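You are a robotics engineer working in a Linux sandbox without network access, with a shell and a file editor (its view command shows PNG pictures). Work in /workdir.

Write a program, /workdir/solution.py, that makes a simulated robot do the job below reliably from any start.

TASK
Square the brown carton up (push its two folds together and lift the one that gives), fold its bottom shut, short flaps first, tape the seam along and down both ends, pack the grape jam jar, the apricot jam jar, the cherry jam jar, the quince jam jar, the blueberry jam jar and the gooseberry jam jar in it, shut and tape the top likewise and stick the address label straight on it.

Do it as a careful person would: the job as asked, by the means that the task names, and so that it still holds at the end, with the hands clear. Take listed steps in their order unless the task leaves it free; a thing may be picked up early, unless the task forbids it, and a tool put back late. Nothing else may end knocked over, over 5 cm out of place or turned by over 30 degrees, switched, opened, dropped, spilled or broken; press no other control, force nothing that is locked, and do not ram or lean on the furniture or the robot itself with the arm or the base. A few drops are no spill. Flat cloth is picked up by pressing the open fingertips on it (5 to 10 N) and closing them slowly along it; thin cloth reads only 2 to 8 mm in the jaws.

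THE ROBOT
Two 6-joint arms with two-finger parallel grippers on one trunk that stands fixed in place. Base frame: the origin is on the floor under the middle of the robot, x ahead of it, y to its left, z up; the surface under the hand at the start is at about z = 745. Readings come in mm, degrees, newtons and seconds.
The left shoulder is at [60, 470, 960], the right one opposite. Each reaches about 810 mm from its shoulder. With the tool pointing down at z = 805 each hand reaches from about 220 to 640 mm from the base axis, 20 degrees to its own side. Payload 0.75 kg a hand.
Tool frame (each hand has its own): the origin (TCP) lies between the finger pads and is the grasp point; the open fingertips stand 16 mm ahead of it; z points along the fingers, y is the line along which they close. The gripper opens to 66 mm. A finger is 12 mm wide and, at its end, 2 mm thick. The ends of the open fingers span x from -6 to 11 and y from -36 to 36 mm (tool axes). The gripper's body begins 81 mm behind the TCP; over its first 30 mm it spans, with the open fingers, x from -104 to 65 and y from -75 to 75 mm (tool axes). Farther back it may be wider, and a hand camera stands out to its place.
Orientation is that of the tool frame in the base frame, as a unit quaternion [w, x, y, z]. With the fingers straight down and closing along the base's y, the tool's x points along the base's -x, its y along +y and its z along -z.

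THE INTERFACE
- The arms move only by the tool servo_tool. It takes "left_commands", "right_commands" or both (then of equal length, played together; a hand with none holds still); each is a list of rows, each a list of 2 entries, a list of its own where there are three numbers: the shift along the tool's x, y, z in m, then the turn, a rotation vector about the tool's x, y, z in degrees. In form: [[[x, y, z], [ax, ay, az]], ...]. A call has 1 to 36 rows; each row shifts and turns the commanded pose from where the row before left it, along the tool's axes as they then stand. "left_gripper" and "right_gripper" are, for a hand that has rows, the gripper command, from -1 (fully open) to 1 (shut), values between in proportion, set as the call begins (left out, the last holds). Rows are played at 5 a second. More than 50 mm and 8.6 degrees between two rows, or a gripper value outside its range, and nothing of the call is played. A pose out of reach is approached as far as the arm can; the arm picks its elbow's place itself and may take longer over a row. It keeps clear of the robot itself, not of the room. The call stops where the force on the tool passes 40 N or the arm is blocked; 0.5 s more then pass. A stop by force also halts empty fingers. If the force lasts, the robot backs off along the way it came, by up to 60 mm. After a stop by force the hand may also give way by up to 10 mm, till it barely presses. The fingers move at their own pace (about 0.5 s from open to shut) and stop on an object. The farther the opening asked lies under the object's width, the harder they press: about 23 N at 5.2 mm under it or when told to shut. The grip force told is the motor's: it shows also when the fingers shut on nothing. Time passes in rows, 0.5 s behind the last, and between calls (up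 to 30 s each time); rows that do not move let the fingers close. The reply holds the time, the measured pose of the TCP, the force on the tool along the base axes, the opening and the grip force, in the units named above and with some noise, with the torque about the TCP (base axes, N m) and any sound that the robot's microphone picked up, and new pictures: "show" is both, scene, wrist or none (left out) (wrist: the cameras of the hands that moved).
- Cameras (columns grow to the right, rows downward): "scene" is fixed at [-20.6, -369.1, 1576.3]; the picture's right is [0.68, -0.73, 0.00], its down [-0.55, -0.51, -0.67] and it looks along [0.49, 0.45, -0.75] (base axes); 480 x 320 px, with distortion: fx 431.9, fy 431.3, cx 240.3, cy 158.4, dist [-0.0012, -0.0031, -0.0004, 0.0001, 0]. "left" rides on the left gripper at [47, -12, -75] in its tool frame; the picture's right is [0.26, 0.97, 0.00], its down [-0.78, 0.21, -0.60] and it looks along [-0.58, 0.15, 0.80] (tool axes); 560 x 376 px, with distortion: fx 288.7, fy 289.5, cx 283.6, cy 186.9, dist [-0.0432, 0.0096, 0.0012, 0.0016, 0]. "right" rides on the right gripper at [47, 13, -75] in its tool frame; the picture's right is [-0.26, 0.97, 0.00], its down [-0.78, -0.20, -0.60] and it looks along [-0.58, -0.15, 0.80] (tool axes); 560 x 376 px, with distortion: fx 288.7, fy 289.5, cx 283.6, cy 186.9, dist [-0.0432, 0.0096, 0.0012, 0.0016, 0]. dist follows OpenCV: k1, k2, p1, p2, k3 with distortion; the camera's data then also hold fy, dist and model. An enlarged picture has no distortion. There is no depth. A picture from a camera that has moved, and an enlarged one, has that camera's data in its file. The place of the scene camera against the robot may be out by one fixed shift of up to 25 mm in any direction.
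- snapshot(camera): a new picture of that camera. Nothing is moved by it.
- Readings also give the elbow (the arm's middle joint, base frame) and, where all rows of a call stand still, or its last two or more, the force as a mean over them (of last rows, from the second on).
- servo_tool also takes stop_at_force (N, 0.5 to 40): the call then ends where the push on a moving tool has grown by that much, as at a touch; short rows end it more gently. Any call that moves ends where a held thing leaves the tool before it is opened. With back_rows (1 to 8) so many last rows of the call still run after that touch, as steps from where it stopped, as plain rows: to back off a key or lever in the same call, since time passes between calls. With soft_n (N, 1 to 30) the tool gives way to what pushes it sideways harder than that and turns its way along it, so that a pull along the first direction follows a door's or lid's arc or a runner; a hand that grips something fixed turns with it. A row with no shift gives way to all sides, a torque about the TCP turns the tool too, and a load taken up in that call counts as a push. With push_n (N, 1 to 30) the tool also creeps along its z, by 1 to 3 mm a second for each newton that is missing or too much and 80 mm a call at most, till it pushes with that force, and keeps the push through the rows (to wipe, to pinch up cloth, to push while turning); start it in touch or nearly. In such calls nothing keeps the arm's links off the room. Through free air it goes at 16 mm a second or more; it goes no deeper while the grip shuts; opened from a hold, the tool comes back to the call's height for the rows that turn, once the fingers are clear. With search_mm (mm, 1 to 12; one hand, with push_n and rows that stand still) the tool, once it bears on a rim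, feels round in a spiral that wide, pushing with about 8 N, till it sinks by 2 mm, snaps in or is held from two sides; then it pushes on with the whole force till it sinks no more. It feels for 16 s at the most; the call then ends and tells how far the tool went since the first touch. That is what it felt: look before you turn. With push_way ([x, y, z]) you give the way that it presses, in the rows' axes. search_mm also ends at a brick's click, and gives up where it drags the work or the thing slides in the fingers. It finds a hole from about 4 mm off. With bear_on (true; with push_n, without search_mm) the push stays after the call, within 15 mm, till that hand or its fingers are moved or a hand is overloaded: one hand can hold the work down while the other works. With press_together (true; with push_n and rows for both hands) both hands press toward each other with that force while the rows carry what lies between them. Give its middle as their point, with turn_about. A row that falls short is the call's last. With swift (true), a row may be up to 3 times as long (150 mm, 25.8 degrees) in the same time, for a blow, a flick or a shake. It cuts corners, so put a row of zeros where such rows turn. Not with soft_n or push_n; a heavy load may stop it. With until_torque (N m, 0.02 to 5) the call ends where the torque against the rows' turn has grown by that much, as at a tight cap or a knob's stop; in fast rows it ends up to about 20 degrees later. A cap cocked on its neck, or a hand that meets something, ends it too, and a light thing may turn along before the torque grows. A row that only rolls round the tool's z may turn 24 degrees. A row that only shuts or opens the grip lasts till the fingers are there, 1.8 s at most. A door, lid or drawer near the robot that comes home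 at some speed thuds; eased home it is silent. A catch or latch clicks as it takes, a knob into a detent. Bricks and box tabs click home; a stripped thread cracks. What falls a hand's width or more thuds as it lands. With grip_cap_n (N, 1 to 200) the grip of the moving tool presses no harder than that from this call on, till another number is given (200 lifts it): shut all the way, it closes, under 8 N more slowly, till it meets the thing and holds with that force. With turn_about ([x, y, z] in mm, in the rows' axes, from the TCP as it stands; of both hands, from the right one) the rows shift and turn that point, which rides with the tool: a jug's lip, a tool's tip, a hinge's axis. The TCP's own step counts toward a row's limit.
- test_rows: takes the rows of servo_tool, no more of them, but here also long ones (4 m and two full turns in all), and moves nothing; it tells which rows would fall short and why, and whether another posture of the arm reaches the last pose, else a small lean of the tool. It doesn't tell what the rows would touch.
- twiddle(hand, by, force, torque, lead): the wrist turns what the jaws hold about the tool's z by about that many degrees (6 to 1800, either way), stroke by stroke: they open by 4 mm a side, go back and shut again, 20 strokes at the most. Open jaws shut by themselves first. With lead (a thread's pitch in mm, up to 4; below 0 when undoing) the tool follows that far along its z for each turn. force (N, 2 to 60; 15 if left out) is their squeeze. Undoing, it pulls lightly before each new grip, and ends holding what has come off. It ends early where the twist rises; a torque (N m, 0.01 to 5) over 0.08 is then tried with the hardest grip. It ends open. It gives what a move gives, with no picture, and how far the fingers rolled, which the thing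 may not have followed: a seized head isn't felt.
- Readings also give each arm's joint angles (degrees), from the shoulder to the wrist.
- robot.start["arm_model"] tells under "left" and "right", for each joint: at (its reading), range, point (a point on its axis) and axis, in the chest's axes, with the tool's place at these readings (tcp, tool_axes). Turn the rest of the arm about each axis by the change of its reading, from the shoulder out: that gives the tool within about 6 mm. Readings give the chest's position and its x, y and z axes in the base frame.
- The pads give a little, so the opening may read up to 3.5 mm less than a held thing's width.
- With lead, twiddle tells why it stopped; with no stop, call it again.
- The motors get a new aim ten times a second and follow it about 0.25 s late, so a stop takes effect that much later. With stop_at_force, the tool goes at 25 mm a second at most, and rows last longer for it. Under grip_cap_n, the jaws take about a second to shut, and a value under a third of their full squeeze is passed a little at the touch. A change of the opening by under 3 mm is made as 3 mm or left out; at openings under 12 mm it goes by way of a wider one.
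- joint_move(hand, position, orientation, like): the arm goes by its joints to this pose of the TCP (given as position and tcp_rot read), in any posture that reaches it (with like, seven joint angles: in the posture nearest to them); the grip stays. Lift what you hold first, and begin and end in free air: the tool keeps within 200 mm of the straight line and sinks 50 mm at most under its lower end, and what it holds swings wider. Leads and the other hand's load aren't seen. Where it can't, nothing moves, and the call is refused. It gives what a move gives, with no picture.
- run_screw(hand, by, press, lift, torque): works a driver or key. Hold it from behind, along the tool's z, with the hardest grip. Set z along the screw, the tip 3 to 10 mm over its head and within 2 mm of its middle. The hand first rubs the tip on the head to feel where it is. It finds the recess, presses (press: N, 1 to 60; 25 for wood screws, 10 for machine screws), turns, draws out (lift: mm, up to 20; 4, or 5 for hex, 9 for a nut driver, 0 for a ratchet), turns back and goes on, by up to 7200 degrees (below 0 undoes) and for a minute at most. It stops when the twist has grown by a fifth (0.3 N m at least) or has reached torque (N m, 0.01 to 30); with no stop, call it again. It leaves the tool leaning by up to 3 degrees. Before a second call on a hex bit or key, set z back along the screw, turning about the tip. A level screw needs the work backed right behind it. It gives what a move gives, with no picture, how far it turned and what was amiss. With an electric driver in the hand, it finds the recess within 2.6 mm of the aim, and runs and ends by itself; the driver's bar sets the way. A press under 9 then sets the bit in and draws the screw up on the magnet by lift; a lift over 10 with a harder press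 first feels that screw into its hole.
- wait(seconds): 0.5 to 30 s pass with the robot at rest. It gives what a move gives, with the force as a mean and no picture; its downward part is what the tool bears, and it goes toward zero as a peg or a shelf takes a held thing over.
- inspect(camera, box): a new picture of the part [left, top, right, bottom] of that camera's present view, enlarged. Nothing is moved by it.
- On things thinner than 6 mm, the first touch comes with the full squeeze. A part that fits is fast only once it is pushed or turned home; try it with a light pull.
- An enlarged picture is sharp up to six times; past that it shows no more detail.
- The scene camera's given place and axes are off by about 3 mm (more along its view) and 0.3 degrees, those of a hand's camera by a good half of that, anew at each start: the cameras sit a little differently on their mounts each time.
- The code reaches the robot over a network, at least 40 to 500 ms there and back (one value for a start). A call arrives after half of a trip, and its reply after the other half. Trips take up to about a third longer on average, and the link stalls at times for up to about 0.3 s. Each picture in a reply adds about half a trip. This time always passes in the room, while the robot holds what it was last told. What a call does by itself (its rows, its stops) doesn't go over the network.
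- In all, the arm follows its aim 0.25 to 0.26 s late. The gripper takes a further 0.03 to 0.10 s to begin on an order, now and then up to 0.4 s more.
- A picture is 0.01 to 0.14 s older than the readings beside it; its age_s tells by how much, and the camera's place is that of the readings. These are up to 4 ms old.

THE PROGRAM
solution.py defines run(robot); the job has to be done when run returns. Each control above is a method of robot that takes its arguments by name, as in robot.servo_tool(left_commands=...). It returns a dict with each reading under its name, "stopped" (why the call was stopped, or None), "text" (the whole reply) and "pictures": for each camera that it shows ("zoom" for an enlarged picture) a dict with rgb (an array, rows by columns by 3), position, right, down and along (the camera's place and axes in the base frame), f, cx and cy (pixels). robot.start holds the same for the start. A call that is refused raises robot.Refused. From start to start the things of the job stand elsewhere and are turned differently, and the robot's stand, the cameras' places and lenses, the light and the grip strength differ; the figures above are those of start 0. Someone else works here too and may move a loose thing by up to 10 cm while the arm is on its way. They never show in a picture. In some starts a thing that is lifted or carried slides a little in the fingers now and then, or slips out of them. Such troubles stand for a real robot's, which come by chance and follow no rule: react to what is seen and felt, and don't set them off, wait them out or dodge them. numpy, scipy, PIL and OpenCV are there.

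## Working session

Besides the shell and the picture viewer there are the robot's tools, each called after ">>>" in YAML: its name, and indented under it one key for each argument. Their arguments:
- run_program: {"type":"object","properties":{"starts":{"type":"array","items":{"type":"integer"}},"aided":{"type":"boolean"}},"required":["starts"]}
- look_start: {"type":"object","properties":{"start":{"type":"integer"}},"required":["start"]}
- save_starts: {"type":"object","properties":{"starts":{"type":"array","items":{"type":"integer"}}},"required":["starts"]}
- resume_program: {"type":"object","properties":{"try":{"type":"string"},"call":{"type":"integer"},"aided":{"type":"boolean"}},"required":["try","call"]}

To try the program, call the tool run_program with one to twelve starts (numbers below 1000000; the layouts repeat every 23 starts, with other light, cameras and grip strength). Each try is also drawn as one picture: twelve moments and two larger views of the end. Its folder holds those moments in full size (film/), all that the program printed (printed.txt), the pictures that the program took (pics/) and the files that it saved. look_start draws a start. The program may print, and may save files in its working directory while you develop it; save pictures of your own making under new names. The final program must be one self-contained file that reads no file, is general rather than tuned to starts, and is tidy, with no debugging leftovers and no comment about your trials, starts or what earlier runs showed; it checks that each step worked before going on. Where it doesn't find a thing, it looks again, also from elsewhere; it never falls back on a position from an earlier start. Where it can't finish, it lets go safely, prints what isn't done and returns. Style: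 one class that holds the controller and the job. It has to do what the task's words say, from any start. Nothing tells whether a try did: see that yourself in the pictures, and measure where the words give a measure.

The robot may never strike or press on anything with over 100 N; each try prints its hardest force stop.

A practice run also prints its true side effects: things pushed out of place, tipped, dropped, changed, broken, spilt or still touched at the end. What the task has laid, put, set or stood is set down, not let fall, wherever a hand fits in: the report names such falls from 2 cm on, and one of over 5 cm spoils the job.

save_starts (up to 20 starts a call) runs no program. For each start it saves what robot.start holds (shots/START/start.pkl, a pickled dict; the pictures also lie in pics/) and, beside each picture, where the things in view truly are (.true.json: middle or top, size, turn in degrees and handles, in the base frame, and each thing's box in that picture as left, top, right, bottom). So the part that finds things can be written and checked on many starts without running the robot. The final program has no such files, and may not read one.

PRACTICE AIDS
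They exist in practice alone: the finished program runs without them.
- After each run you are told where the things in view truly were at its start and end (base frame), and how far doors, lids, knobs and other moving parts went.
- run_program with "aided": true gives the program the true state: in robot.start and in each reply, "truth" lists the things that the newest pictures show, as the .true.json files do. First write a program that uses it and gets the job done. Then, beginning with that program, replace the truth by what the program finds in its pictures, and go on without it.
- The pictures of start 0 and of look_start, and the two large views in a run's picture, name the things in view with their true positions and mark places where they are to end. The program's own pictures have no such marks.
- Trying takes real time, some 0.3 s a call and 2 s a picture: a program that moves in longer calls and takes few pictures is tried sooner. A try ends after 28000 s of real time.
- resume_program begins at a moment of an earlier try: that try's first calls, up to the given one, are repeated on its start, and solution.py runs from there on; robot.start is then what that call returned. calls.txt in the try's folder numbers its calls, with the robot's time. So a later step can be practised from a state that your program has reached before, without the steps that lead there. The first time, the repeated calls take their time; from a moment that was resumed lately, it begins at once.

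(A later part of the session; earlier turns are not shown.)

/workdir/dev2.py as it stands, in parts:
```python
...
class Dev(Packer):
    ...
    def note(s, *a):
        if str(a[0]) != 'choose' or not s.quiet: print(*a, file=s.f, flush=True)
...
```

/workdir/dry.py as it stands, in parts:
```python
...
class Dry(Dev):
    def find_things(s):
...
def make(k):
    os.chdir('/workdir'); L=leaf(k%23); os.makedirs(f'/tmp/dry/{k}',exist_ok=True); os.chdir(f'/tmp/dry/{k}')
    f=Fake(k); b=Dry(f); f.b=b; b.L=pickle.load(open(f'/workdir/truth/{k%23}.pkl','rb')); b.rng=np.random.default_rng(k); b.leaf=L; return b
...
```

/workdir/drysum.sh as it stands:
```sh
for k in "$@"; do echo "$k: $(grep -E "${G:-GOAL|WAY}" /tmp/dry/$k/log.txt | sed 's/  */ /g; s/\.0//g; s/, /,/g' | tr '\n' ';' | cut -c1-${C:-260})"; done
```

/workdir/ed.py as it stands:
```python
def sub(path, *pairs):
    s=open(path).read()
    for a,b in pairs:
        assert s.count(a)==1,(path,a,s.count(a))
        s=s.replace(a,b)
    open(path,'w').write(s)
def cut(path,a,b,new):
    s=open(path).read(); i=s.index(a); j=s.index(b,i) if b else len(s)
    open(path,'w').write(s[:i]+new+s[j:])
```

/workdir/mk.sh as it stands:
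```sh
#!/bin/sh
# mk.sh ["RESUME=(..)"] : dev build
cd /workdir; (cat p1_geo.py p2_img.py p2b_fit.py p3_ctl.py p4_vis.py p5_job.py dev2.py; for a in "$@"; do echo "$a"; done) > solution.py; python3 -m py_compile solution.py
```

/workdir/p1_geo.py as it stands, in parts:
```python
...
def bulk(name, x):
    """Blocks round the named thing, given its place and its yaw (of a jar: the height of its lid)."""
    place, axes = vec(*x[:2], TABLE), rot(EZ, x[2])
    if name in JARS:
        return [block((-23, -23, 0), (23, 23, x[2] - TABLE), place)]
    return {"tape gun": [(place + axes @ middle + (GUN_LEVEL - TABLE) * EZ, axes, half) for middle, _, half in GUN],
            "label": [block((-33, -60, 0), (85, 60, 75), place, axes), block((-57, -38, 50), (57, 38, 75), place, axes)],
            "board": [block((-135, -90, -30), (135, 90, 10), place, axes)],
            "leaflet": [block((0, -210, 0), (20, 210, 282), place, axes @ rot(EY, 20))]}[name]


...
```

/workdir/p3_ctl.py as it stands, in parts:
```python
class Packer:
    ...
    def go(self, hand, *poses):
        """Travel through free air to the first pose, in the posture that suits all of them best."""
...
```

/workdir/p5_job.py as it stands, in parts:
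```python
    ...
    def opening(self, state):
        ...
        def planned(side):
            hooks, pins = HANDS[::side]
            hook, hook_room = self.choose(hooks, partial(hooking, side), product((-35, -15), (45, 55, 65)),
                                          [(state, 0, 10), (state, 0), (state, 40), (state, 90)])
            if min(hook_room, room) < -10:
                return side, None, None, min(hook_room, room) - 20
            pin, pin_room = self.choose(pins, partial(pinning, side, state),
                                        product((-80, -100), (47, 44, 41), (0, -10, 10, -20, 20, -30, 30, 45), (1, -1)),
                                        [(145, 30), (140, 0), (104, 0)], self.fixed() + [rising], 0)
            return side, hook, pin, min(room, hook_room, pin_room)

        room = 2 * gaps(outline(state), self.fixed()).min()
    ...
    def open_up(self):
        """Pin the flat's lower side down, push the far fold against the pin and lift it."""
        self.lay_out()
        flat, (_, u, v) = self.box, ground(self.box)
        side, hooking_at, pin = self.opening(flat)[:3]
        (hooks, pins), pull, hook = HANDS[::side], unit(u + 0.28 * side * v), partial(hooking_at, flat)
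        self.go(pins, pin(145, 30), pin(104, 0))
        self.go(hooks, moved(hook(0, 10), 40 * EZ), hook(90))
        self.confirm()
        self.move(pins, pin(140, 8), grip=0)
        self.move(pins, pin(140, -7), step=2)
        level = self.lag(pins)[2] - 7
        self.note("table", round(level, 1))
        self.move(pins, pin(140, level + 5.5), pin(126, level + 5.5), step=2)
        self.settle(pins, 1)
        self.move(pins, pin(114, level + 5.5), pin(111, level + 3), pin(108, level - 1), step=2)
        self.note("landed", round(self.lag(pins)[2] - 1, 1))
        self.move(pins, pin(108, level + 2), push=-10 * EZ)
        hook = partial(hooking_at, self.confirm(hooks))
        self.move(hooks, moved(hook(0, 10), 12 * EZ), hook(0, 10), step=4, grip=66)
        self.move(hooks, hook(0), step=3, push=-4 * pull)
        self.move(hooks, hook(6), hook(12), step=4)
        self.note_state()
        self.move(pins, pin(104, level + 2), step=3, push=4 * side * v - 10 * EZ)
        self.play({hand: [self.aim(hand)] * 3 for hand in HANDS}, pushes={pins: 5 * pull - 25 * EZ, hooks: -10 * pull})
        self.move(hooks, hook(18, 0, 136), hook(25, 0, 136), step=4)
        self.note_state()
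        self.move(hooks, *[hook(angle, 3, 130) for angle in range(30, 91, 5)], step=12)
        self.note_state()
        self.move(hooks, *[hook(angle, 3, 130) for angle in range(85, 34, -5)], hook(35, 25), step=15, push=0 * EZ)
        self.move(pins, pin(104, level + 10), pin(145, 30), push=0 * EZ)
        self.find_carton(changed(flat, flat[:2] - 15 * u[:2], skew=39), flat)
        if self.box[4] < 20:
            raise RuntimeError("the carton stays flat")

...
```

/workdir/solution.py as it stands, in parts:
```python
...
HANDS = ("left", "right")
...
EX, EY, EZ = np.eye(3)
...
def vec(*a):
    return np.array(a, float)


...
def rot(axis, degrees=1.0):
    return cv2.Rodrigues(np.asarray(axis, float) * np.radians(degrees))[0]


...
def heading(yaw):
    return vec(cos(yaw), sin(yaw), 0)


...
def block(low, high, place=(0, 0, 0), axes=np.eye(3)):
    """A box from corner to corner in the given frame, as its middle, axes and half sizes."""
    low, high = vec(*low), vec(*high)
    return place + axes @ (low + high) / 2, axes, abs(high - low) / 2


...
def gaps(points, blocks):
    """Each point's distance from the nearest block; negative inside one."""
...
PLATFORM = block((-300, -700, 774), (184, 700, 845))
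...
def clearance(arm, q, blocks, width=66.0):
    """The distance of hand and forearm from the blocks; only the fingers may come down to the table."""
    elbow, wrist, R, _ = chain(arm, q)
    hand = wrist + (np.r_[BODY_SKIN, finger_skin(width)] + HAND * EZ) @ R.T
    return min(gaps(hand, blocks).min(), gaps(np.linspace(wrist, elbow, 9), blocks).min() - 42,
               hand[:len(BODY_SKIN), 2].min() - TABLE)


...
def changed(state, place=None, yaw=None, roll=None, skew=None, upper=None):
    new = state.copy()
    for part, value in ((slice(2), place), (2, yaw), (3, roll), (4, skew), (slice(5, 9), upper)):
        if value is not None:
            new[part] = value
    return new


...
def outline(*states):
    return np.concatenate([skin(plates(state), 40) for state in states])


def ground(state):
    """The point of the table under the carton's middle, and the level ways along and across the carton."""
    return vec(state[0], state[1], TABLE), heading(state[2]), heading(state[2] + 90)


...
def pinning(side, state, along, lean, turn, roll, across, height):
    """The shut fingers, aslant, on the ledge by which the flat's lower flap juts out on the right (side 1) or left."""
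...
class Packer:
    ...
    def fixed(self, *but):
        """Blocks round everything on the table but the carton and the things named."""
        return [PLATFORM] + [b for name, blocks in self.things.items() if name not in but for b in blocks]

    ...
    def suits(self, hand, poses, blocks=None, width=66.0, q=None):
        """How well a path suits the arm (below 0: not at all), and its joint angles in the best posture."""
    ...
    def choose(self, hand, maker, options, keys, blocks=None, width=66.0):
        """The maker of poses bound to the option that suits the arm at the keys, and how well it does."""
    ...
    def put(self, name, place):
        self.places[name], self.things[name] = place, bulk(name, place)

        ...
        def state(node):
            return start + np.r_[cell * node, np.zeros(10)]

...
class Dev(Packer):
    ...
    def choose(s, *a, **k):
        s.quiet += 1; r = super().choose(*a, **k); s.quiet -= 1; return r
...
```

```bash
cd /workdir && cat > t54.py <<'E'
from solution import *
import dry,pickle
s=dry.make(5); s.find_things(); s.put('label',vec(411,-288,-32))
def detail(state,side):
    hooks,pins=HANDS[::side]
    rising = block((-170, -112, 70), (170, 112, 140), ground(state)[0], rot(EZ, state[2])); out=[]
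    for o in product((-80,-100,-115),(47,44,41),(0,-10,10,20,30),(1,-1)):
        P=[pinning(side,state,*o,*k) for k in [(145,30),(140,0),(104,0)]]
        c,A=s.suits(pins,P,[],0)
        if c<-10: continue
        parts={n:round(min(clearance(s.arm[pins],q,b,0) for q in A)-3) for n,b in {'label':s.things['label'],'plat':[PLATFORM],'rise':[rising]}.items()}
        out.append((min(parts['label'],parts['plat'],parts['rise']+7),o,list(parts.values())))
    out.sort(key=lambda x:-x[0]); return out[:3]
for x,y,yaw in product((185,198),(-45,-35,-25,-15),(0,5,10)):
    st=changed(s.box,vec(x,y)+170*heading(yaw)[:2],yaw); room=gaps(outline(st),s.fixed()).min()
    h=s.choose('left',partial(hooking,1),product((-35,-15),(45,55,65)),[(st,0,10),(st,0),(st,40),(st,90)])[1]
    if room>-1 and h>-8: print(x,y,yaw,'room',round(room),'hook',round(h),str(detail(st,1)).replace(' ',''))
E
python3 t54.py
```

```text
185 -45 5 room 17 hook 0 [(0,(-115,44,20,1),[10,0,-2]),(0,(-115,44,20,-1),[0,16,-4]),(-1,(-100,41,20,1),[1,8,-8])]
185 -45 10 room 8 hook 11 [(-2,(-80,41,-10,-1),[-2,22,-5]),(-2,(-100,41,0,-1),[-2,22,-3]),(-2,(-100,41,-10,-1),[-2,22,-5])]
185 -35 5 room 8 hook 3 [(3,(-115,47,20,-1),[3,10,2]),(3,(-115,44,20,-1),[6,16,-4]),(1,(-100,44,20,1),[1,8,-2])]
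198 -45 5 room 18 hook -6 [(-1,(-115,44,20,1),[-1,7,-2]),(-1,(-115,41,20,1),[2,6,-8]),(-2,(-80,41,-10,-1),[-2,22,-5])]
198 -45 10 room 13 hook 8 [(-2,(-100,41,0,-1),[-2,22,-3]),(-2,(-100,41,-10,-1),[-2,22,-5]),(-2,(-115,41,0,-1),[-2,22,-3])]
198 -35 5 room 12 hook -3 [(2,(-115,44,20,1),[2,7,-2]),(1,(-115,47,20,1),[1,8,4]),(-1,(-115,41,20,1),[2,6,-8])]
198 -35 10 room 3 hook 4 [(0,(-115,41,10,1),[0,6,-5]),(-1,(-115,44,10,1),[-1,6,1]),(-2,(-80,41,-10,-1),[-2,22,-5])]
198 -25 5 room 3 hook 1 [(2,(-100,41,10,1),[3,5,-5]),(1,(-100,44,10,1),[1,4,1]),(1,(-115,41,10,-1),[2,22,-6])]
```

```bash
cd /workdir && sed -i 's/\[(145,30),(140,0),(104,0)\]/[(137,30),(133,0),(104,0)]/; s/product((185,198)/product((188,198)/' t54.py && python3 t54.py
```

```text
188 -45 5 room 18 hook -2 [(2,(-115,44,20,-1),[2,16,-4]),(0,(-115,44,20,1),[11,0,-2]),(-1,(-100,41,20,1),[-1,10,-8])]
188 -45 10 room 9 hook 11 [(0,(-115,44,10,1),[7,0,1]),(0,(-115,41,10,1),[9,0,-5]),(-1,(-115,41,10,-1),[-1,22,-6])]
188 -35 5 room 9 hook 2 [(3,(-115,44,20,-1),[4,16,-4]),(2,(-115,47,20,-1),[2,10,2]),(0,(-80,41,0,1),[1,0,-3])]
188 -35 10 room 0 hook 8 [(1,(-115,44,10,-1),[1,16,0]),(1,(-115,41,10,-1),[5,22,-6]),(0,(-80,41,-10,1),[0,1,-6])]
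188 -25 5 room -1 hook 4 [(3,(-115,47,20,-1),[3,10,2]),(3,(-115,44,20,-1),[9,16,-4]),(2,(-115,47,30,1),[2,10,1])]
198 -45 5 room 18 hook -6 [(2,(-115,44,20,1),[2,7,-2]),(0,(-115,47,20,1),[0,8,4]),(-1,(-115,41,20,1),[3,6,-8])]
198 -45 10 room 13 hook 8 [(1,(-115,41,10,1),[1,6,-5]),(-2,(-80,41,-10,-1),[-2,22,-5]),(-2,(-100,41,0,-1),[-2,22,-3])]
198 -35 5 room 12 hook -3 [(2,(-100,41,10,1),[2,5,-5]),(0,(-100,44,10,1),[0,4,1]),(-1,(-115,44,20,1),[-1,7,-2])]
198 -35 10 room 3 hook 4 [(0,(-100,41,0,1),[0,6,-3]),(0,(-115,41,10,1),[0,6,-5]),(-1,(-115,44,10,1),[-1,6,1])]
198 -25 5 room 3 hook 1 [(4,(-100,44,10,1),[5,4,1]),(4,(-115,44,10,-1),[4,16,0]),(4,(-115,44,20,1),[4,7,-2])]
```

```bash
cd /workdir && python3 - <<'E'
from ed import *
sub('p5_job.py',("product((-80, -100), (47, 44, 41), (0, -10, 10, -20, 20, -30, 30, 45), (1, -1)),","product((-80, -105), (47, 44, 41), (0, -10, 10, -20, 20, -30, 30, 45), (1, -1)),"),
("[(145, 30), (140, 0), (104, 0)], self.fixed()","[(137, 30), (134, 0), (104, 0)], self.fixed()"),
("rising = block((-170, -112, 70), (170, 112, 140)","rising = block((-170, -108, 70), (170, 108, 140)"),
("self.go(pins, pin(145, 30), pin(104, 0))","self.note(\"PIN\", side, pin.args[2:])\n        self.go(pins, pin(137, 30), pin(104, 0))"),
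("pin(140, 8), grip=0","pin(134, 8), grip=0"),("pin(140, -7), step=2","pin(134, -7), step=2"),
("pin(140, level + 5.5), pin(126, level + 5.5)","pin(134, level + 5.5), pin(124, level + 5.5)"),
("pin(104, level + 10), pin(145, 30)","pin(104, level + 10), pin(137, 30)"))
sub('p1_geo.py',("block((-57, -38, 50), (57, 38, 75), place, axes)]","block((-60, -41, 50), (57, 41, 76), place, axes)]"))
E
./mk.sh "UNTIL=2"; time python3 dry.py 5 28 51 74 15 21 0 1 2 3 4 7; G="GOAL|PIN" ./drysum.sh 5 28 51 74 15 21 0 1 2 3 4 7
```

```text
5 GO0 GO-3 W GO-3 ST-2 TU  100s
28 GO0 GO-3 W GO-3 ST0 TU TU TU  105s
51 GO0 GO-2 GO-3 W GO-3 ST-3 TU TU TU  170s
74 GO0 W GO0 ST-3 TU TU  52s
15 GO W GO ST TU  65s
21 GO5 W GO5 W GO5 ST TU TU TU  46s
0 GO ST TU  9s
1 GO W GO ST TU  7s
2 GO W GO ST TU TU  17s
3 GO ST4 TU  7s
4 GO W GO ST TU TU  8s
7 GO W GO ST TU TU TU  6s
real	4m58.106s
user	9m43.279s
sys	0m0.276s
bash: ./drysum.sh: Permission denied
```

```bash
cd /workdir; G="GOAL|PIN" sh drysum.sh 5 28 51 74 15 21 0 1 2 3 4 7; grep -n "pin(13\|-105" p5_job.py
```

```text
5: GOAL [367.4 -10.2 5. ] 0;GOAL [365.4 -45.5 10. ] -3;GOAL [365.4 -45.5 10. ] -3;PIN 1 (-105,41,-10,-1);
28: GOAL [367.4 -10.2 5. ] 0;GOAL [365.4 -35.5 10. ] -3;GOAL [365.4 -35.5 10. ] -3;PIN 1 (-105,41,-10,-1);
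51: GOAL [367.4 -10.2 5. ] 0;GOAL [379.4 4.5 10. ] -2;GOAL [365.4 -35.5 10. ] -3;GOAL [365.4 -35.5 10. ] -3;PIN 1 (-105,41,-10,-1);
74: GOAL [367.4 -10.2 5. ] 0;GOAL [367.4 -10.2 5. ] 0;PIN 1 (-105,41,-20,-1);
15: GOAL [368. -85. 0.] 6;GOAL [368. -85. 0.] 6;PIN -1 (-105,44,0,1);
21: GOAL [365.4 -44.5 -10. ] 5;GOAL [365.4 -44.5 -10. ] 5;GOAL [365.4 -44.5 -10. ] 5;PIN -1 (-105,44,-10,1);
0: GOAL [367.4 29.8 5. ] 8;PIN 1 (-80,47,0,1);
1: GOAL [367.4 49.8 5. ] 9;GOAL [367.4 49.8 5. ] 9;PIN 1 (-80,44,0,1);
2: GOAL [368. 55. 0.] 9;GOAL [368. 55. 0.] 9;PIN 1 (-105,44,0,-1);
3: GOAL [367.4 -59.8 -5. ] 10;PIN -1 (-80,47,20,1);
4: GOAL [367.4 49.8 5. ] 8;GOAL [367.4 49.8 5. ] 8;PIN 1 (-80,47,0,1);
7: GOAL [367.4 49.8 5. ] 9;GOAL [367.4 49.8 5. ] 9;PIN 1 (-80,47,0,-1);
29:                                        product((-80, -105), (47, 44, 41), (0, -10, 10, -20, 20, -30, 30, 45), (1, -1)),
134:        self.go(pins, pin(137, 30), pin(104, 0))
137:        self.move(pins, pin(134, 8), grip=0)
138:        self.move(pins, pin(134, -7), step=2)
141:        self.move(pins, pin(134, level + 5.5), pin(124, level + 5.5), step=2)
158:        self.move(pins, pin(104, level + 10), pin(137, 30), push=0 * EZ)
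```

```bash
cd /workdir && python3 - <<'E'
from ed import *
sub('p5_job.py',("""            pin, pin_room = self.choose(pins, partial(pinning, side, state),
                                        product((-80, -105), (47, 44, 41), (0, -10, 10, -20, 20, -30, 30, 45), (1, -1)),
                                        [(137, 30), (134, 0), (104, 0)], self.fixed() + [rising], 0)
            return side, hook, pin, min(room, hook_room, pin_room)
""","""            pin, pin_room = None, -9999
            for along, leans in ((-80, (47, 44)), (-80, (41,)), (-105, (44, 41, 37))):
                if pin_room < 4:
                    options = product(leans, (0, -10, 10, -20, 20, -30, 30, 45), (1, -1))
                    found = self.choose(pins, partial(pinning, side, state, along), options,
                                        [(137, 30), (134, 0), (104, 0)], self.fixed() + [rising], 0)
                    pin, pin_room = max((pin, pin_room), found, key=lambda found: found[1])
            return side, hook, pin, min(room, hook_room, pin_room)
"""),("rising = block((-170, -108, 70), (170, 108, 140)","rising = block((-170, -102, 70), (170, 102, 140)"))
E
./mk.sh "UNTIL=2"; time python3 dry.py 5 28 15 21; G="GOAL|PIN" sh drysum.sh 5 28 15 21
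```

```text
5 GO1 GO-2 W GO-2 ST0 TU  95s
28 GO1 ST TU TU TU  66s
15 GO W GO ST TU  46s
21 GO5 W GO5 W GO5 ST TU TU TU  31s
5: GOAL [367.4 -10.2 5. ] 1;GOAL [365.4 -35.5 10. ] -2;GOAL [365.4 -35.5 10. ] -2;PIN 1 (-105,37,0,-1);
28: GOAL [367.4 -10.2 5. ] 1;PIN -1 (-80,47,45,-1);
15: GOAL [368. -75. 0.] 7;GOAL [368. -75. 0.] 7;PIN -1 (-105,41,0,1);
21: GOAL [367.4 -29.8 -5. ] 5;GOAL [367.4 -29.8 -5. ] 5;GOAL [367.4 -29.8 -5. ] 5;PIN -1 (-80,41,-10,1);
real	2m6.774s
user	3m57.767s
sys	0m0.209s
```

>>> run_program:
  starts: [97,120,143,107,113,166]
  aided: true

```text
start 97: the program ran to its end; ended at 680 s after 232 calls; force stops 1, the hardest at 40 N; side effects: none; picture: runs/125_start97/film.png
truly, at the start (base frame, mm): grape jam jar middle [246.0, 241.0, 783.0], turned -63.0 degrees; brown carton inside top [295.0, -126.0, 818.0], turned -3.0 degrees; apricot jam jar middle [274.0, 156.0, 783.0], turned -85.0 degrees; cherry jam jar middle [329.0, 269.0, 783.0], turned -51.0 degrees; quince jam jar middle [358.0, 184.0, 783.0], turned -76.0 degrees; blueberry jam jar middle [412.0, 297.0, 783.0], turned -71.0 degrees; gooseberry jam jar middle [441.0, 212.0, 783.0], turned -59.0 degrees; address label middle [411.0, -288.0, 820.0], turned -122.0 degrees; brown carton left wall middle [268.0, -82.0, 753.0], turned to 2.0 degrees (shut 90.0, open 0.0); brown carton left top flap middle [272.0, -2.0, 753.0], turned to 0.0 degrees (shut 90.0, open 0.0); brown carton front top flap middle [303.0, 0.0, 747.0], turned to 0.0 degrees (shut 90.0, open 0.0); brown carton left bottom flap middle [263.0, -162.0, 753.0], turned to 0.0 degrees (shut 90.0, open 0.0); brown carton front bottom flap middle [293.0, -167.0, 747.0], turned to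 0.0 degrees (shut 90.0, open 0.0); brown carton back wall middle [437.0, -92.0, 756.0], turned to 178.0 degrees (shut 90.0, open 0.0); brown carton back top flap middle [442.0, -8.0, 756.0], turned to 0.0 degrees (shut 90.0, open 0.0); brown carton back bottom flap middle [432.0, -175.0, 756.0], turned to 0.0 degrees (shut 90.0, open 0.0)
truly, at the end (base frame, mm): brown carton middle [279.0, 3.0, 755.0], turned 10.0 degrees; grape jam jar middle [245.0, 256.0, 783.0], turned -66.0 degrees; brown carton inside top [292.0, -37.0, 826.0], turned 10.0 degrees; apricot jam jar middle [271.0, 173.0, 783.0], turned -87.0 degrees; cherry jam jar middle [330.0, 280.0, 783.0], turned -55.0 degrees; quince jam jar middle [353.0, 194.0, 783.0], turned -80.0 degrees; blueberry jam jar middle [415.0, 303.0, 783.0], turned -75.0 degrees; gooseberry jam jar middle [439.0, 216.0, 783.0], turned -63.0 degrees; address label middle [411.0, -288.0, 820.0], turned -122.0 degrees; label feeder middle [433.0, -301.0, 782.0], turned -122.0 degrees; jam jar board middle [342.0, 237.0, 750.0], turned -75.0 degrees; brown carton back top flap middle [398.0, 110.0, 795.0], turned to -0.3 degrees (shut 90.0, open 0.0); brown carton left bottom flap middle [262.0, -81.0, 785.0], turned to -0.7 degrees (shut 90.0, open 0.0); brown carton left top flap middle [233.0, 76.0, 784.0], turned to 0.2 degrees (shut 90.0, open 0.0); red tape gun middle [347.0, -492.0, 774.0], turned -1.0 degrees; brown carton front top flap middle [265.0, 86.0, 755.0], turned to 1.0 degrees (shut 90.0, open 0.0)
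truly, parts that move: brown carton left wall turns from 90 (shut) to 0 (open) degrees: 2 at the start, 2 to 29.1 on the way, 19.4 at the end; brown carton left top flap turns from 90 (shut) to 0 (open) degrees: 0 at the start, -2 to 0.5 on the way, 0.2 at the end; brown carton front top flap turns from 90 (shut) to 0 (open) degrees: 0 at the start, 0 to 1.5 on the way, 1 at the end; brown carton left bottom flap turns from 90 (shut) to 0 (open) degrees: 0 at the start, -0.7 to 1.5 on the way, -0.7 at the end; brown carton front bottom flap turns from 90 (shut) to 0 (open) degrees: 0 at the start, -1.4 to 1.5 on the way, -0.5 at the end; brown carton back wall turns from 90 (shut) to 0 (open) degrees: 178 at the start, 124.7 to 178 on the way, 160.6 at the end; brown carton back top flap turns from 90 (shut) to 0 (open) degrees: 0 at the start, -0.6 to 1 on the way, -0.3 at the end; brown carton back bottom flap turns from 90 (shut) to 0 (open) degrees: 0 at the start, -0.4 to 0.1 on the way, -0.4 at the end
Trouble: the carton stays flat
Trouble: the carton isn't where it was
Trouble: stopped in row 5 (right hand): the force on the tool passed its limit at 40 N (the readings are from after the stop); the commanded pose is now the measured one
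Trouble: the carton isn't where it was
Trouble: stopped in row 14 (left hand): the arm was blocked; the commanded pose is now the measured one
Trouble: the flat carton won't slide into place
Trouble: the flat carton won't slide into place
Not done: squaring the carton up; shutting and taping its bottom; turning it over; packing the grape jam jar; packing the apricot jam jar; packing the cherry jam jar; packing the quince jam jar; packing the blueberry jam jar; packing the gooseberry jam jar; shutting and taping its top; sticking the label on

start 120: the program ran to its end; ended at 389 s after 196 calls; force stops 0; side effects: none; picture: runs/125_start120/film.png
truly, at the start (base frame, mm): grape jam jar middle [246.0, 241.0, 783.0], turned -63.0 degrees; brown carton inside top [295.0, -126.0, 818.0], turned -3.0 degrees; apricot jam jar middle [274.0, 156.0, 783.0], turned -85.0 degrees; cherry jam jar middle [329.0, 269.0, 783.0], turned -51.0 degrees; quince jam jar middle [358.0, 184.0, 783.0], turned -76.0 degrees; blueberry jam jar middle [412.0, 297.0, 783.0], turned -71.0 degrees; gooseberry jam jar middle [441.0, 212.0, 783.0], turned -59.0 degrees; address label middle [411.0, -288.0, 820.0], turned -122.0 degrees; brown carton left top flap middle [272.0, -2.0, 753.0], turned to 0.0 degrees (shut 90.0, open 0.0); brown carton left wall middle [268.0, -82.0, 753.0], turned to 2.0 degrees (shut 90.0, open 0.0); brown carton front top flap middle [303.0, 0.0, 747.0], turned to 0.0 degrees (shut 90.0, open 0.0); brown carton left bottom flap middle [263.0, -162.0, 753.0], turned to 0.0 degrees (shut 90.0, open 0.0); brown carton front bottom flap middle [293.0, -167.0, 747.0], turned to 0.0 degrees (shut 90.0, open 0.0); brown carton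 back top flap middle [442.0, -8.0, 756.0], turned to 0.0 degrees (shut 90.0, open 0.0); brown carton back wall middle [437.0, -92.0, 756.0], turned to 178.0 degrees (shut 90.0, open 0.0); brown carton right top flap middle [472.0, -14.0, 749.0], turned to -0.0 degrees (shut 90.0, open 0.0)
truly, at the end (base frame, mm): brown carton middle [279.0, 1.0, 747.0], turned 13.0 degrees; grape jam jar middle [245.0, 254.0, 783.0], turned -66.0 degrees; brown carton inside top [288.0, -40.0, 819.0], turned 13.0 degrees; apricot jam jar middle [271.0, 169.0, 783.0], turned -88.0 degrees; cherry jam jar middle [330.0, 278.0, 783.0], turned -54.0 degrees; quince jam jar middle [354.0, 193.0, 783.0], turned -80.0 degrees; blueberry jam jar middle [415.0, 302.0, 783.0], turned -74.0 degrees; gooseberry jam jar middle [439.0, 216.0, 783.0], turned -63.0 degrees; address label middle [411.0, -288.0, 820.0], turned -122.0 degrees; label feeder middle [433.0, -301.0, 782.0], turned -122.0 degrees; jam jar board middle [342.0, 236.0, 750.0], turned -75.0 degrees; brown carton back top flap middle [387.0, 113.0, 798.0], turned to 1.2 degrees (shut 90.0, open 0.0); brown carton left bottom flap middle [263.0, -85.0, 775.0], turned to -0.4 degrees (shut 90.0, open 0.0); red tape gun middle [347.0, -492.0, 774.0], turned -1.0 degrees; brown carton right top flap middle [422.0, 117.0, 771.0], turned to 0.1 degrees (shut 90.0, open 0.0); brown carton left top flap middle [226.0, 70.0, 775.0], turned to 0.2 degrees (shut 90.0, open 0.0)
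truly, parts that move: brown carton left top flap turns from 90 (shut) to 0 (open) degrees: 0 at the start, -1 to 0.6 on the way, 0.2 at the end; brown carton left wall turns from 90 (shut) to 0 (open) degrees: 2 at the start, 2 to 20.3 on the way, 20.3 at the end; brown carton front top flap turns from 90 (shut) to 0 (open) degrees: 0 at the start, 0 to 1.3 on the way, 1 at the end; brown carton left bottom flap turns from 90 (shut) to 0 (open) degrees: 0 at the start, -1.2 to 1.7 on the way, -0.4 at the end; brown carton front bottom flap turns from 90 (shut) to 0 (open) degrees: 0 at the start, -1.3 to 1.2 on the way, -0.5 at the end; brown carton back top flap turns from 90 (shut) to 0 (open) degrees: 0 at the start, 0 to 1.4 on the way, 1.2 at the end; brown carton back wall turns from 90 (shut) to 0 (open) degrees: 178 at the start, 122.6 to 178 on the way, 159.7 at the end; brown carton right top flap turns from 90 (shut) to 0 (open) degrees: -0 at the start, -0.5 to 0.1 on the way, 0.1 at the end
Trouble: the carton stays flat
Trouble: stopped in row 14 (left hand): the arm was blocked; the commanded pose is now the measured one
Trouble: the right hand can't reach the flap
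Trouble: the right hand can't reach the flap
Trouble: the right hand can't reach the flap
Trouble: the right hand can't reach the flap
Trouble: the right hand can't reach the flap
Not done: squaring the carton up; shutting and taping its bottom; turning it over; packing the grape jam jar; packing the apricot jam jar; packing the cherry jam jar; packing the quince jam jar; packing the blueberry jam jar; packing the gooseberry jam jar; shutting and taping its top; sticking the label on

start 143: the program ran to its end; ended at 570 s after 222 calls; force stops 0; side effects: none; picture: runs/125_start143/film.png
truly, at the start (base frame, mm): grape jam jar middle [246.0, 241.0, 783.0], turned -63.0 degrees; brown carton inside top [295.0, -126.0, 818.0], turned -3.0 degrees; apricot jam jar middle [274.0, 156.0, 783.0], turned -85.0 degrees; cherry jam jar middle [329.0, 269.0, 783.0], turned -51.0 degrees; quince jam jar middle [358.0, 184.0, 783.0], turned -76.0 degrees; blueberry jam jar middle [412.0, 297.0, 783.0], turned -71.0 degrees; gooseberry jam jar middle [441.0, 212.0, 783.0], turned -59.0 degrees; address label middle [411.0, -288.0, 820.0], turned -122.0 degrees; brown carton left top flap middle [272.0, -2.0, 753.0], turned to 0.0 degrees (shut 90.0, open 0.0); brown carton left wall middle [268.0, -82.0, 753.0], turned to 2.0 degrees (shut 90.0, open 0.0); brown carton front top flap middle [303.0, 0.0, 747.0], turned to 0.0 degrees (shut 90.0, open 0.0); brown carton left bottom flap middle [263.0, -162.0, 753.0], turned to 0.0 degrees (shut 90.0, open 0.0); brown carton front bottom flap middle [293.0, -167.0, 747.0], turned to 0.0 degrees (shut 90.0, open 0.0); brown carton back top flap middle [442.0, -8.0, 756.0], turned to 0.0 degrees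 (shut 90.0, open 0.0); brown carton back wall middle [437.0, -92.0, 756.0], turned to 178.0 degrees (shut 90.0, open 0.0); brown carton right top flap middle [472.0, -14.0, 749.0], turned to -0.0 degrees (shut 90.0, open 0.0)
truly, at the end (base frame, mm): brown carton middle [278.0, -2.0, 747.0], turned 13.0 degrees; grape jam jar middle [245.0, 253.0, 783.0], turned -66.0 degrees; brown carton inside top [287.0, -42.0, 819.0], turned 13.0 degrees; apricot jam jar middle [269.0, 165.0, 783.0], turned -88.0 degrees; cherry jam jar middle [330.0, 277.0, 783.0], turned -54.0 degrees; quince jam jar middle [353.0, 194.0, 783.0], turned -81.0 degrees; blueberry jam jar middle [415.0, 302.0, 783.0], turned -74.0 degrees; gooseberry jam jar middle [439.0, 215.0, 783.0], turned -62.0 degrees; address label middle [411.0, -288.0, 820.0], turned -122.0 degrees; label feeder middle [433.0, -301.0, 782.0], turned -122.0 degrees; jam jar board middle [342.0, 234.0, 750.0], turned -74.0 degrees; brown carton back top flap middle [387.0, 110.0, 796.0], turned to 0.6 degrees (shut 90.0, open 0.0); brown carton left bottom flap middle [262.0, -87.0, 774.0], turned to -0.5 degrees (shut 90.0, open 0.0); red tape gun middle [347.0, -492.0, 774.0], turned -1.0 degrees; brown carton right top flap middle [422.0, 114.0, 770.0], turned to 0.6 degrees (shut 90.0, open 0.0); brown carton left top flap middle [226.0, 69.0, 773.0], turned to -0.2 degrees (shut 90.0, open 0.0)
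truly, parts that move: brown carton left top flap turns from 90 (shut) to 0 (open) degrees: 0 at the start, -0.2 to 0.5 on the way, -0.2 at the end; brown carton left wall turns from 90 (shut) to 0 (open) degrees: 2 at the start, 2 to 26.9 on the way, 19.1 at the end; brown carton front top flap turns from 90 (shut) to 0 (open) degrees: 0 at the start, 0 to 1 on the way, 1 at the end; brown carton left bottom flap turns from 90 (shut) to 0 (open) degrees: 0 at the start, -0.5 to 1.4 on the way, -0.5 at the end; brown carton front bottom flap turns from 90 (shut) to 0 (open) degrees: 0 at the start, -1 to 1 on the way, -0.7 at the end; brown carton back top flap turns from 90 (shut) to 0 (open) degrees: 0 at the start, 0 to 0.7 on the way, 0.6 at the end; brown carton back wall turns from 90 (shut) to 0 (open) degrees: 178 at the start, 124.7 to 178 on the way, 160.9 at the end; brown carton right top flap turns from 90 (shut) to 0 (open) degrees: -0 at the start, -0 to 0.6 on the way, 0.6 at the end
Trouble: the carton stays flat
Trouble: the carton isn't where it was
Trouble: stopped in row 14 (left hand): the arm was blocked; the commanded pose is now the measured one
Trouble: the flat carton won't slide into place
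Trouble: the flat carton won't slide into place
Trouble: the flat carton won't slide into place
Trouble: the flat carton won't slide into place
Not done: squaring the carton up; shutting and taping its bottom; turning it over; packing the grape jam jar; packing the apricot jam jar; packing the cherry jam jar; packing the quince jam jar; packing the blueberry jam jar; packing the gooseberry jam jar; shutting and taping its top; sticking the label on

start 107: the program ran to its end; ended at 420 s after 204 calls; force stops 0; side effects: none; picture: runs/125_start107/film.png
truly, at the start (base frame, mm): brown carton middle [349.0, -92.0, 747.0], turned -6.0 degrees; grape jam jar middle [326.0, 199.0, 783.0], turned -19.0 degrees; brown carton inside top [345.0, -134.0, 818.0], turned -6.0 degrees; apricot jam jar middle [406.0, 158.0, 783.0], turned -41.0 degrees; cherry jam jar middle [366.0, 277.0, 783.0], turned -7.0 degrees; quince jam jar middle [446.0, 236.0, 783.0], turned -32.0 degrees; blueberry jam jar middle [406.0, 355.0, 783.0], turned -27.0 degrees; gooseberry jam jar middle [486.0, 314.0, 783.0], turned -15.0 degrees; address label middle [426.0, -372.0, 820.0], turned -74.0 degrees; brown carton left wall middle [319.0, -89.0, 753.0], turned to 2.0 degrees (shut 90.0, open 0.0); brown carton left top flap middle [327.0, -9.0, 753.0], turned to 0.0 degrees (shut 90.0, open 0.0); brown carton left bottom flap middle [311.0, -169.0, 753.0], turned to 0.0 degrees (shut 90.0, open 0.0); brown carton front top flap middle [357.0, -8.0, 747.0], turned to 0.0 degrees (shut 90.0, open 0.0); brown carton front bottom flap middle [341.0, -175.0, 747.0], turned to 0.0 degrees (shut 90.0, open 0.0); jam jar board middle [406.0, 256.0, 750.0], turned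 -27.0 degrees; brown carton back wall middle [488.0, -105.0, 756.0], turned to 178.0 degrees (shut 90.0, open 0.0)
truly, at the end (base frame, mm): brown carton middle [300.0, -57.0, 864.0], turned -35.0 degrees; grape jam jar middle [326.0, 199.0, 783.0], turned -19.0 degrees; brown carton inside top [342.0, 1.0, 906.0], turned -35.0 degrees; apricot jam jar middle [406.0, 158.0, 783.0], turned -41.0 degrees; cherry jam jar middle [366.0, 277.0, 783.0], turned -7.0 degrees; quince jam jar middle [446.0, 236.0, 783.0], turned -32.0 degrees; gooseberry jam jar middle [486.0, 314.0, 783.0], turned -15.0 degrees; address label middle [426.0, -372.0, 820.0], turned -74.0 degrees; brown carton front bottom flap middle [300.0, -58.0, 948.0], turned to -1.5 degrees (shut 90.0, open 0.0); brown carton left bottom flap middle [260.0, 60.0, 944.0], turned to 0.0 degrees (shut 90.0, open 0.0); brown carton back bottom flap middle [387.0, 61.0, 948.0], turned to -3.9 degrees (shut 90.0, open 0.0); brown carton right bottom flap middle [426.0, -59.0, 944.0], turned to -1.3 degrees (shut 90.0, open 0.0); brown carton left wall middle [260.0, 60.0, 864.0], turned to 89.0 degrees (shut 90.0, open 0.0); brown carton back wall middle [385.0, 59.0, 864.0], turned to 91.0 degrees (shut 90.0, open 0.0); brown carton right wall middle [426.0, -58.0, 864.0], turned to 89.0 degrees (shut 90.0, open 0.0); label feeder middle [451.0, -365.0, 782.0], turned -74.0 degrees
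truly, parts that move: brown carton left wall turns from 90 (shut) to 0 (open) degrees: 2 at the start, 2 to 135 on the way, 89 at the end; brown carton left top flap turns from 90 (shut) to 0 (open) degrees: 0 at the start, -1.4 to 0 on the way, -1.3 at the end; brown carton left bottom flap turns from 90 (shut) to 0 (open) degrees: 0 at the start, 0 to 0 on the way, 0 at the end; brown carton front top flap turns from 90 (shut) to 0 (open) degrees: 0 at the start, 0 to 1.1 on the way, 0.7 at the end; brown carton front bottom flap turns from 90 (shut) to 0 (open) degrees: 0 at the start, -2.6 to 0.5 on the way, -1.5 at the end; brown carton back wall turns from 90 (shut) to 0 (open) degrees: 178 at the start, 45 to 178 on the way, 91 at the end; brown carton back top flap turns from 90 (shut) to 0 (open) degrees: 0 at the start, -0.1 to 0.4 on the way, -0 at the end; brown carton back bottom flap turns from 90 (shut) to 0 (open) degrees: 0 at the start, -12.6 to 1.6 on the way, -3.9 at the end
EXC shutting and taping its bottom KeyError('until')

start 113: the program ran to its end; ended at 496 s after 241 calls; force stops 0; side effects: none; picture: runs/125_start113/film.png
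truly, at the start (base frame, mm): brown carton middle [394.0, -53.0, 747.0], turned 3.0 degrees; grape jam jar middle [380.0, 233.0, 783.0], turned -81.0 degrees; brown carton inside top [397.0, -95.0, 818.0], turned 3.0 degrees; apricot jam jar middle [381.0, 143.0, 783.0], turned -103.0 degrees; cherry jam jar middle [468.0, 234.0, 783.0], turned -69.0 degrees; quince jam jar middle [469.0, 144.0, 783.0], turned -94.0 degrees; blueberry jam jar middle [556.0, 236.0, 783.0], turned -89.0 degrees; gooseberry jam jar middle [557.0, 146.0, 783.0], turned -77.0 degrees; address label middle [468.0, -267.0, 820.0], turned -96.0 degrees; jam jar board middle [468.0, 189.0, 750.0], turned -89.0 degrees; brown carton left wall middle [364.0, -55.0, 753.0], turned to 2.0 degrees (shut 90.0, open 0.0); brown carton left top flap middle [360.0, 25.0, 753.0], turned to 0.0 degrees (shut 90.0, open 0.0); brown carton front top flap middle [390.0, 31.0, 747.0], turned to 0.0 degrees (shut 90.0, open 0.0); brown carton left bottom flap middle [369.0, -134.0, 753.0], turned to 0.0 degrees (shut 90.0, open 0.0); brown carton front bottom flap middle [399.0, -137.0, 747.0], turned to 0.0 degrees (shut 90.0, open 0.0); brown carton back top flap middle [530.0, 39.0, 756.0], turned to 0.0 degrees (shut 90.0, open 0.0)
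truly, at the end (base frame, mm): brown carton middle [277.0, -44.0, 864.0], turned -36.0 degrees; grape jam jar middle [380.0, 233.0, 783.0], turned -81.0 degrees; brown carton inside top [319.0, 14.0, 906.0], turned -36.0 degrees; apricot jam jar middle [380.0, 146.0, 783.0], turned -102.0 degrees; cherry jam jar middle [468.0, 234.0, 783.0], turned -69.0 degrees; quince jam jar middle [469.0, 144.0, 783.0], turned -94.0 degrees; blueberry jam jar middle [556.0, 236.0, 783.0], turned -89.0 degrees; gooseberry jam jar middle [557.0, 146.0, 783.0], turned -77.0 degrees; address label middle [468.0, -267.0, 820.0], turned -96.0 degrees; brown carton left bottom flap middle [239.0, 72.0, 944.0], turned to 0.9 degrees (shut 90.0, open 0.0); brown carton back bottom flap middle [366.0, 71.0, 948.0], turned to -2.4 degrees (shut 90.0, open 0.0); brown carton front bottom flap middle [276.0, -44.0, 948.0], turned to -1.3 degrees (shut 90.0, open 0.0); brown carton right bottom flap middle [404.0, -47.0, 944.0], turned to -1.0 degrees (shut 90.0, open 0.0); brown carton left wall middle [238.0, 73.0, 864.0], turned to 87.8 degrees (shut 90.0, open 0.0); brown carton back wall middle [365.0, 70.0, 864.0], turned to 92.2 degrees (shut 90.0, open 0.0); brown carton right wall middle [403.0, -47.0, 864.0], turned to 87.8 degrees (shut 90.0, open 0.0)
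truly, parts that move: brown carton left wall turns from 90 (shut) to 0 (open) degrees: 2 at the start, 2 to 135 on the way, 87.8 at the end; brown carton left top flap turns from 90 (shut) to 0 (open) degrees: 0 at the start, -0.6 to 0.3 on the way, -0.6 at the end; brown carton front top flap turns from 90 (shut) to 0 (open) degrees: 0 at the start, 0 to 1.3 on the way, 0.9 at the end; brown carton left bottom flap turns from 90 (shut) to 0 (open) degrees: 0 at the start, 0 to 1.1 on the way, 0.9 at the end; brown carton front bottom flap turns from 90 (shut) to 0 (open) degrees: 0 at the start, -2.1 to 1 on the way, -1.3 at the end; brown carton back top flap turns from 90 (shut) to 0 (open) degrees: 0 at the start, 0 to 3.7 on the way, 2.3 at the end; brown carton back wall turns from 90 (shut) to 0 (open) degrees: 178 at the start, 45 to 178 on the way, 92.2 at the end; brown carton back bottom flap turns from 90 (shut) to 0 (open) degrees: 0 at the start, -12.2 to 1.6 on the way, -2.4 at the end
EXC shutting and taping its bottom KeyError('until')

start 166: the program ran to its end; ended at 595 s after 213 calls; force stops 1, the hardest at 40 N; side effects: none; picture: runs/125_start166/film.png
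truly, at the start (base frame, mm): grape jam jar middle [246.0, 241.0, 783.0], turned -63.0 degrees; brown carton inside top [295.0, -126.0, 818.0], turned -3.0 degrees; apricot jam jar middle [274.0, 156.0, 783.0], turned -85.0 degrees; cherry jam jar middle [329.0, 269.0, 783.0], turned -51.0 degrees; quince jam jar middle [358.0, 184.0, 783.0], turned -76.0 degrees; blueberry jam jar middle [412.0, 297.0, 783.0], turned -71.0 degrees; gooseberry jam jar middle [441.0, 212.0, 783.0], turned -59.0 degrees; address label middle [411.0, -288.0, 820.0], turned -122.0 degrees; brown carton left wall middle [268.0, -82.0, 753.0], turned to 2.0 degrees (shut 90.0, open 0.0); brown carton left top flap middle [272.0, -2.0, 753.0], turned to 0.0 degrees (shut 90.0, open 0.0); brown carton front top flap middle [303.0, 0.0, 747.0], turned to 0.0 degrees (shut 90.0, open 0.0); brown carton left bottom flap middle [263.0, -162.0, 753.0], turned to 0.0 degrees (shut 90.0, open 0.0); brown carton front bottom flap middle [293.0, -167.0, 747.0], turned to 0.0 degrees (shut 90.0, open 0.0); brown carton back wall middle [437.0, -92.0, 756.0], turned to 178.0 degrees (shut 90.0, open 0.0); brown carton back top flap middle [442.0, -8.0, 756.0], turned to 0.0 degrees (shut 90.0, open 0.0); brown carton back bottom flap middle [432.0, -175.0, 756.0], turned to 0.0 degrees (shut 90.0, open 0.0)
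truly, at the end (base frame, mm): brown carton middle [281.0, 1.0, 747.0], turned 13.0 degrees; grape jam jar middle [245.0, 254.0, 783.0], turned -66.0 degrees; brown carton inside top [290.0, -40.0, 819.0], turned 13.0 degrees; apricot jam jar middle [270.0, 167.0, 783.0], turned -88.0 degrees; cherry jam jar middle [330.0, 278.0, 783.0], turned -54.0 degrees; quince jam jar middle [353.0, 194.0, 783.0], turned -80.0 degrees; blueberry jam jar middle [415.0, 302.0, 783.0], turned -74.0 degrees; gooseberry jam jar middle [439.0, 215.0, 783.0], turned -62.0 degrees; address label middle [411.0, -288.0, 820.0], turned -122.0 degrees; label feeder middle [433.0, -301.0, 782.0], turned -122.0 degrees; jam jar board middle [342.0, 235.0, 750.0], turned -74.0 degrees; brown carton back top flap middle [391.0, 112.0, 796.0], turned to 0.5 degrees (shut 90.0, open 0.0); brown carton left bottom flap middle [265.0, -85.0, 774.0], turned to -0.2 degrees (shut 90.0, open 0.0); red tape gun middle [347.0, -492.0, 774.0], turned -1.0 degrees; brown carton right top flap middle [425.0, 116.0, 770.0], turned to 0.4 degrees (shut 90.0, open 0.0); brown carton left top flap middle [229.0, 71.0, 773.0], turned to 0.1 degrees (shut 90.0, open 0.0)
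truly, parts that move: brown carton left wall turns from 90 (shut) to 0 (open) degrees: 2 at the start, 2 to 27.1 on the way, 19.1 at the end; brown carton left top flap turns from 90 (shut) to 0 (open) degrees: 0 at the start, -1.4 to 0.5 on the way, 0.1 at the end; brown carton front top flap turns from 90 (shut) to 0 (open) degrees: 0 at the start, -0.1 to 1 on the way, 1 at the end; brown carton left bottom flap turns from 90 (shut) to 0 (open) degrees: 0 at the start, -0.4 to 1.2 on the way, -0.2 at the end; brown carton front bottom flap turns from 90 (shut) to 0 (open) degrees: 0 at the start, -1.4 to 0.9 on the way, -0.6 at the end; brown carton back wall turns from 90 (shut) to 0 (open) degrees: 178 at the start, 123.5 to 178 on the way, 160.9 at the end; brown carton back top flap turns from 90 (shut) to 0 (open) degrees: 0 at the start, 0 to 0.5 on the way, 0.5 at the end; brown carton back bottom flap turns from 90 (shut) to 0 (open) degrees: 0 at the start, 0 to 0.6 on the way, 0.5 at the end
Trouble: the carton stays flat
Trouble: stopped in row 9 (right hand): the force on the tool passed its limit at 40 N (the readings are from after the stop); the commanded pose is now the measured one
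Trouble: stopped in row 14 (left hand): the arm was blocked; the commanded pose is now the measured one
Trouble: the flat carton won't slide into place
Trouble: the flat carton won't slide into place
Trouble: the flat carton won't slide into place
Trouble: the flat carton won't slide into place
Not done: squaring the carton up; shutting and taping its bottom; turning it over; packing the grape jam jar; packing the apricot jam jar; packing the cherry jam jar; packing the quince jam jar; packing the blueberry jam jar; packing the gooseberry jam jar; shutting and taping its top; sticking the label on
```

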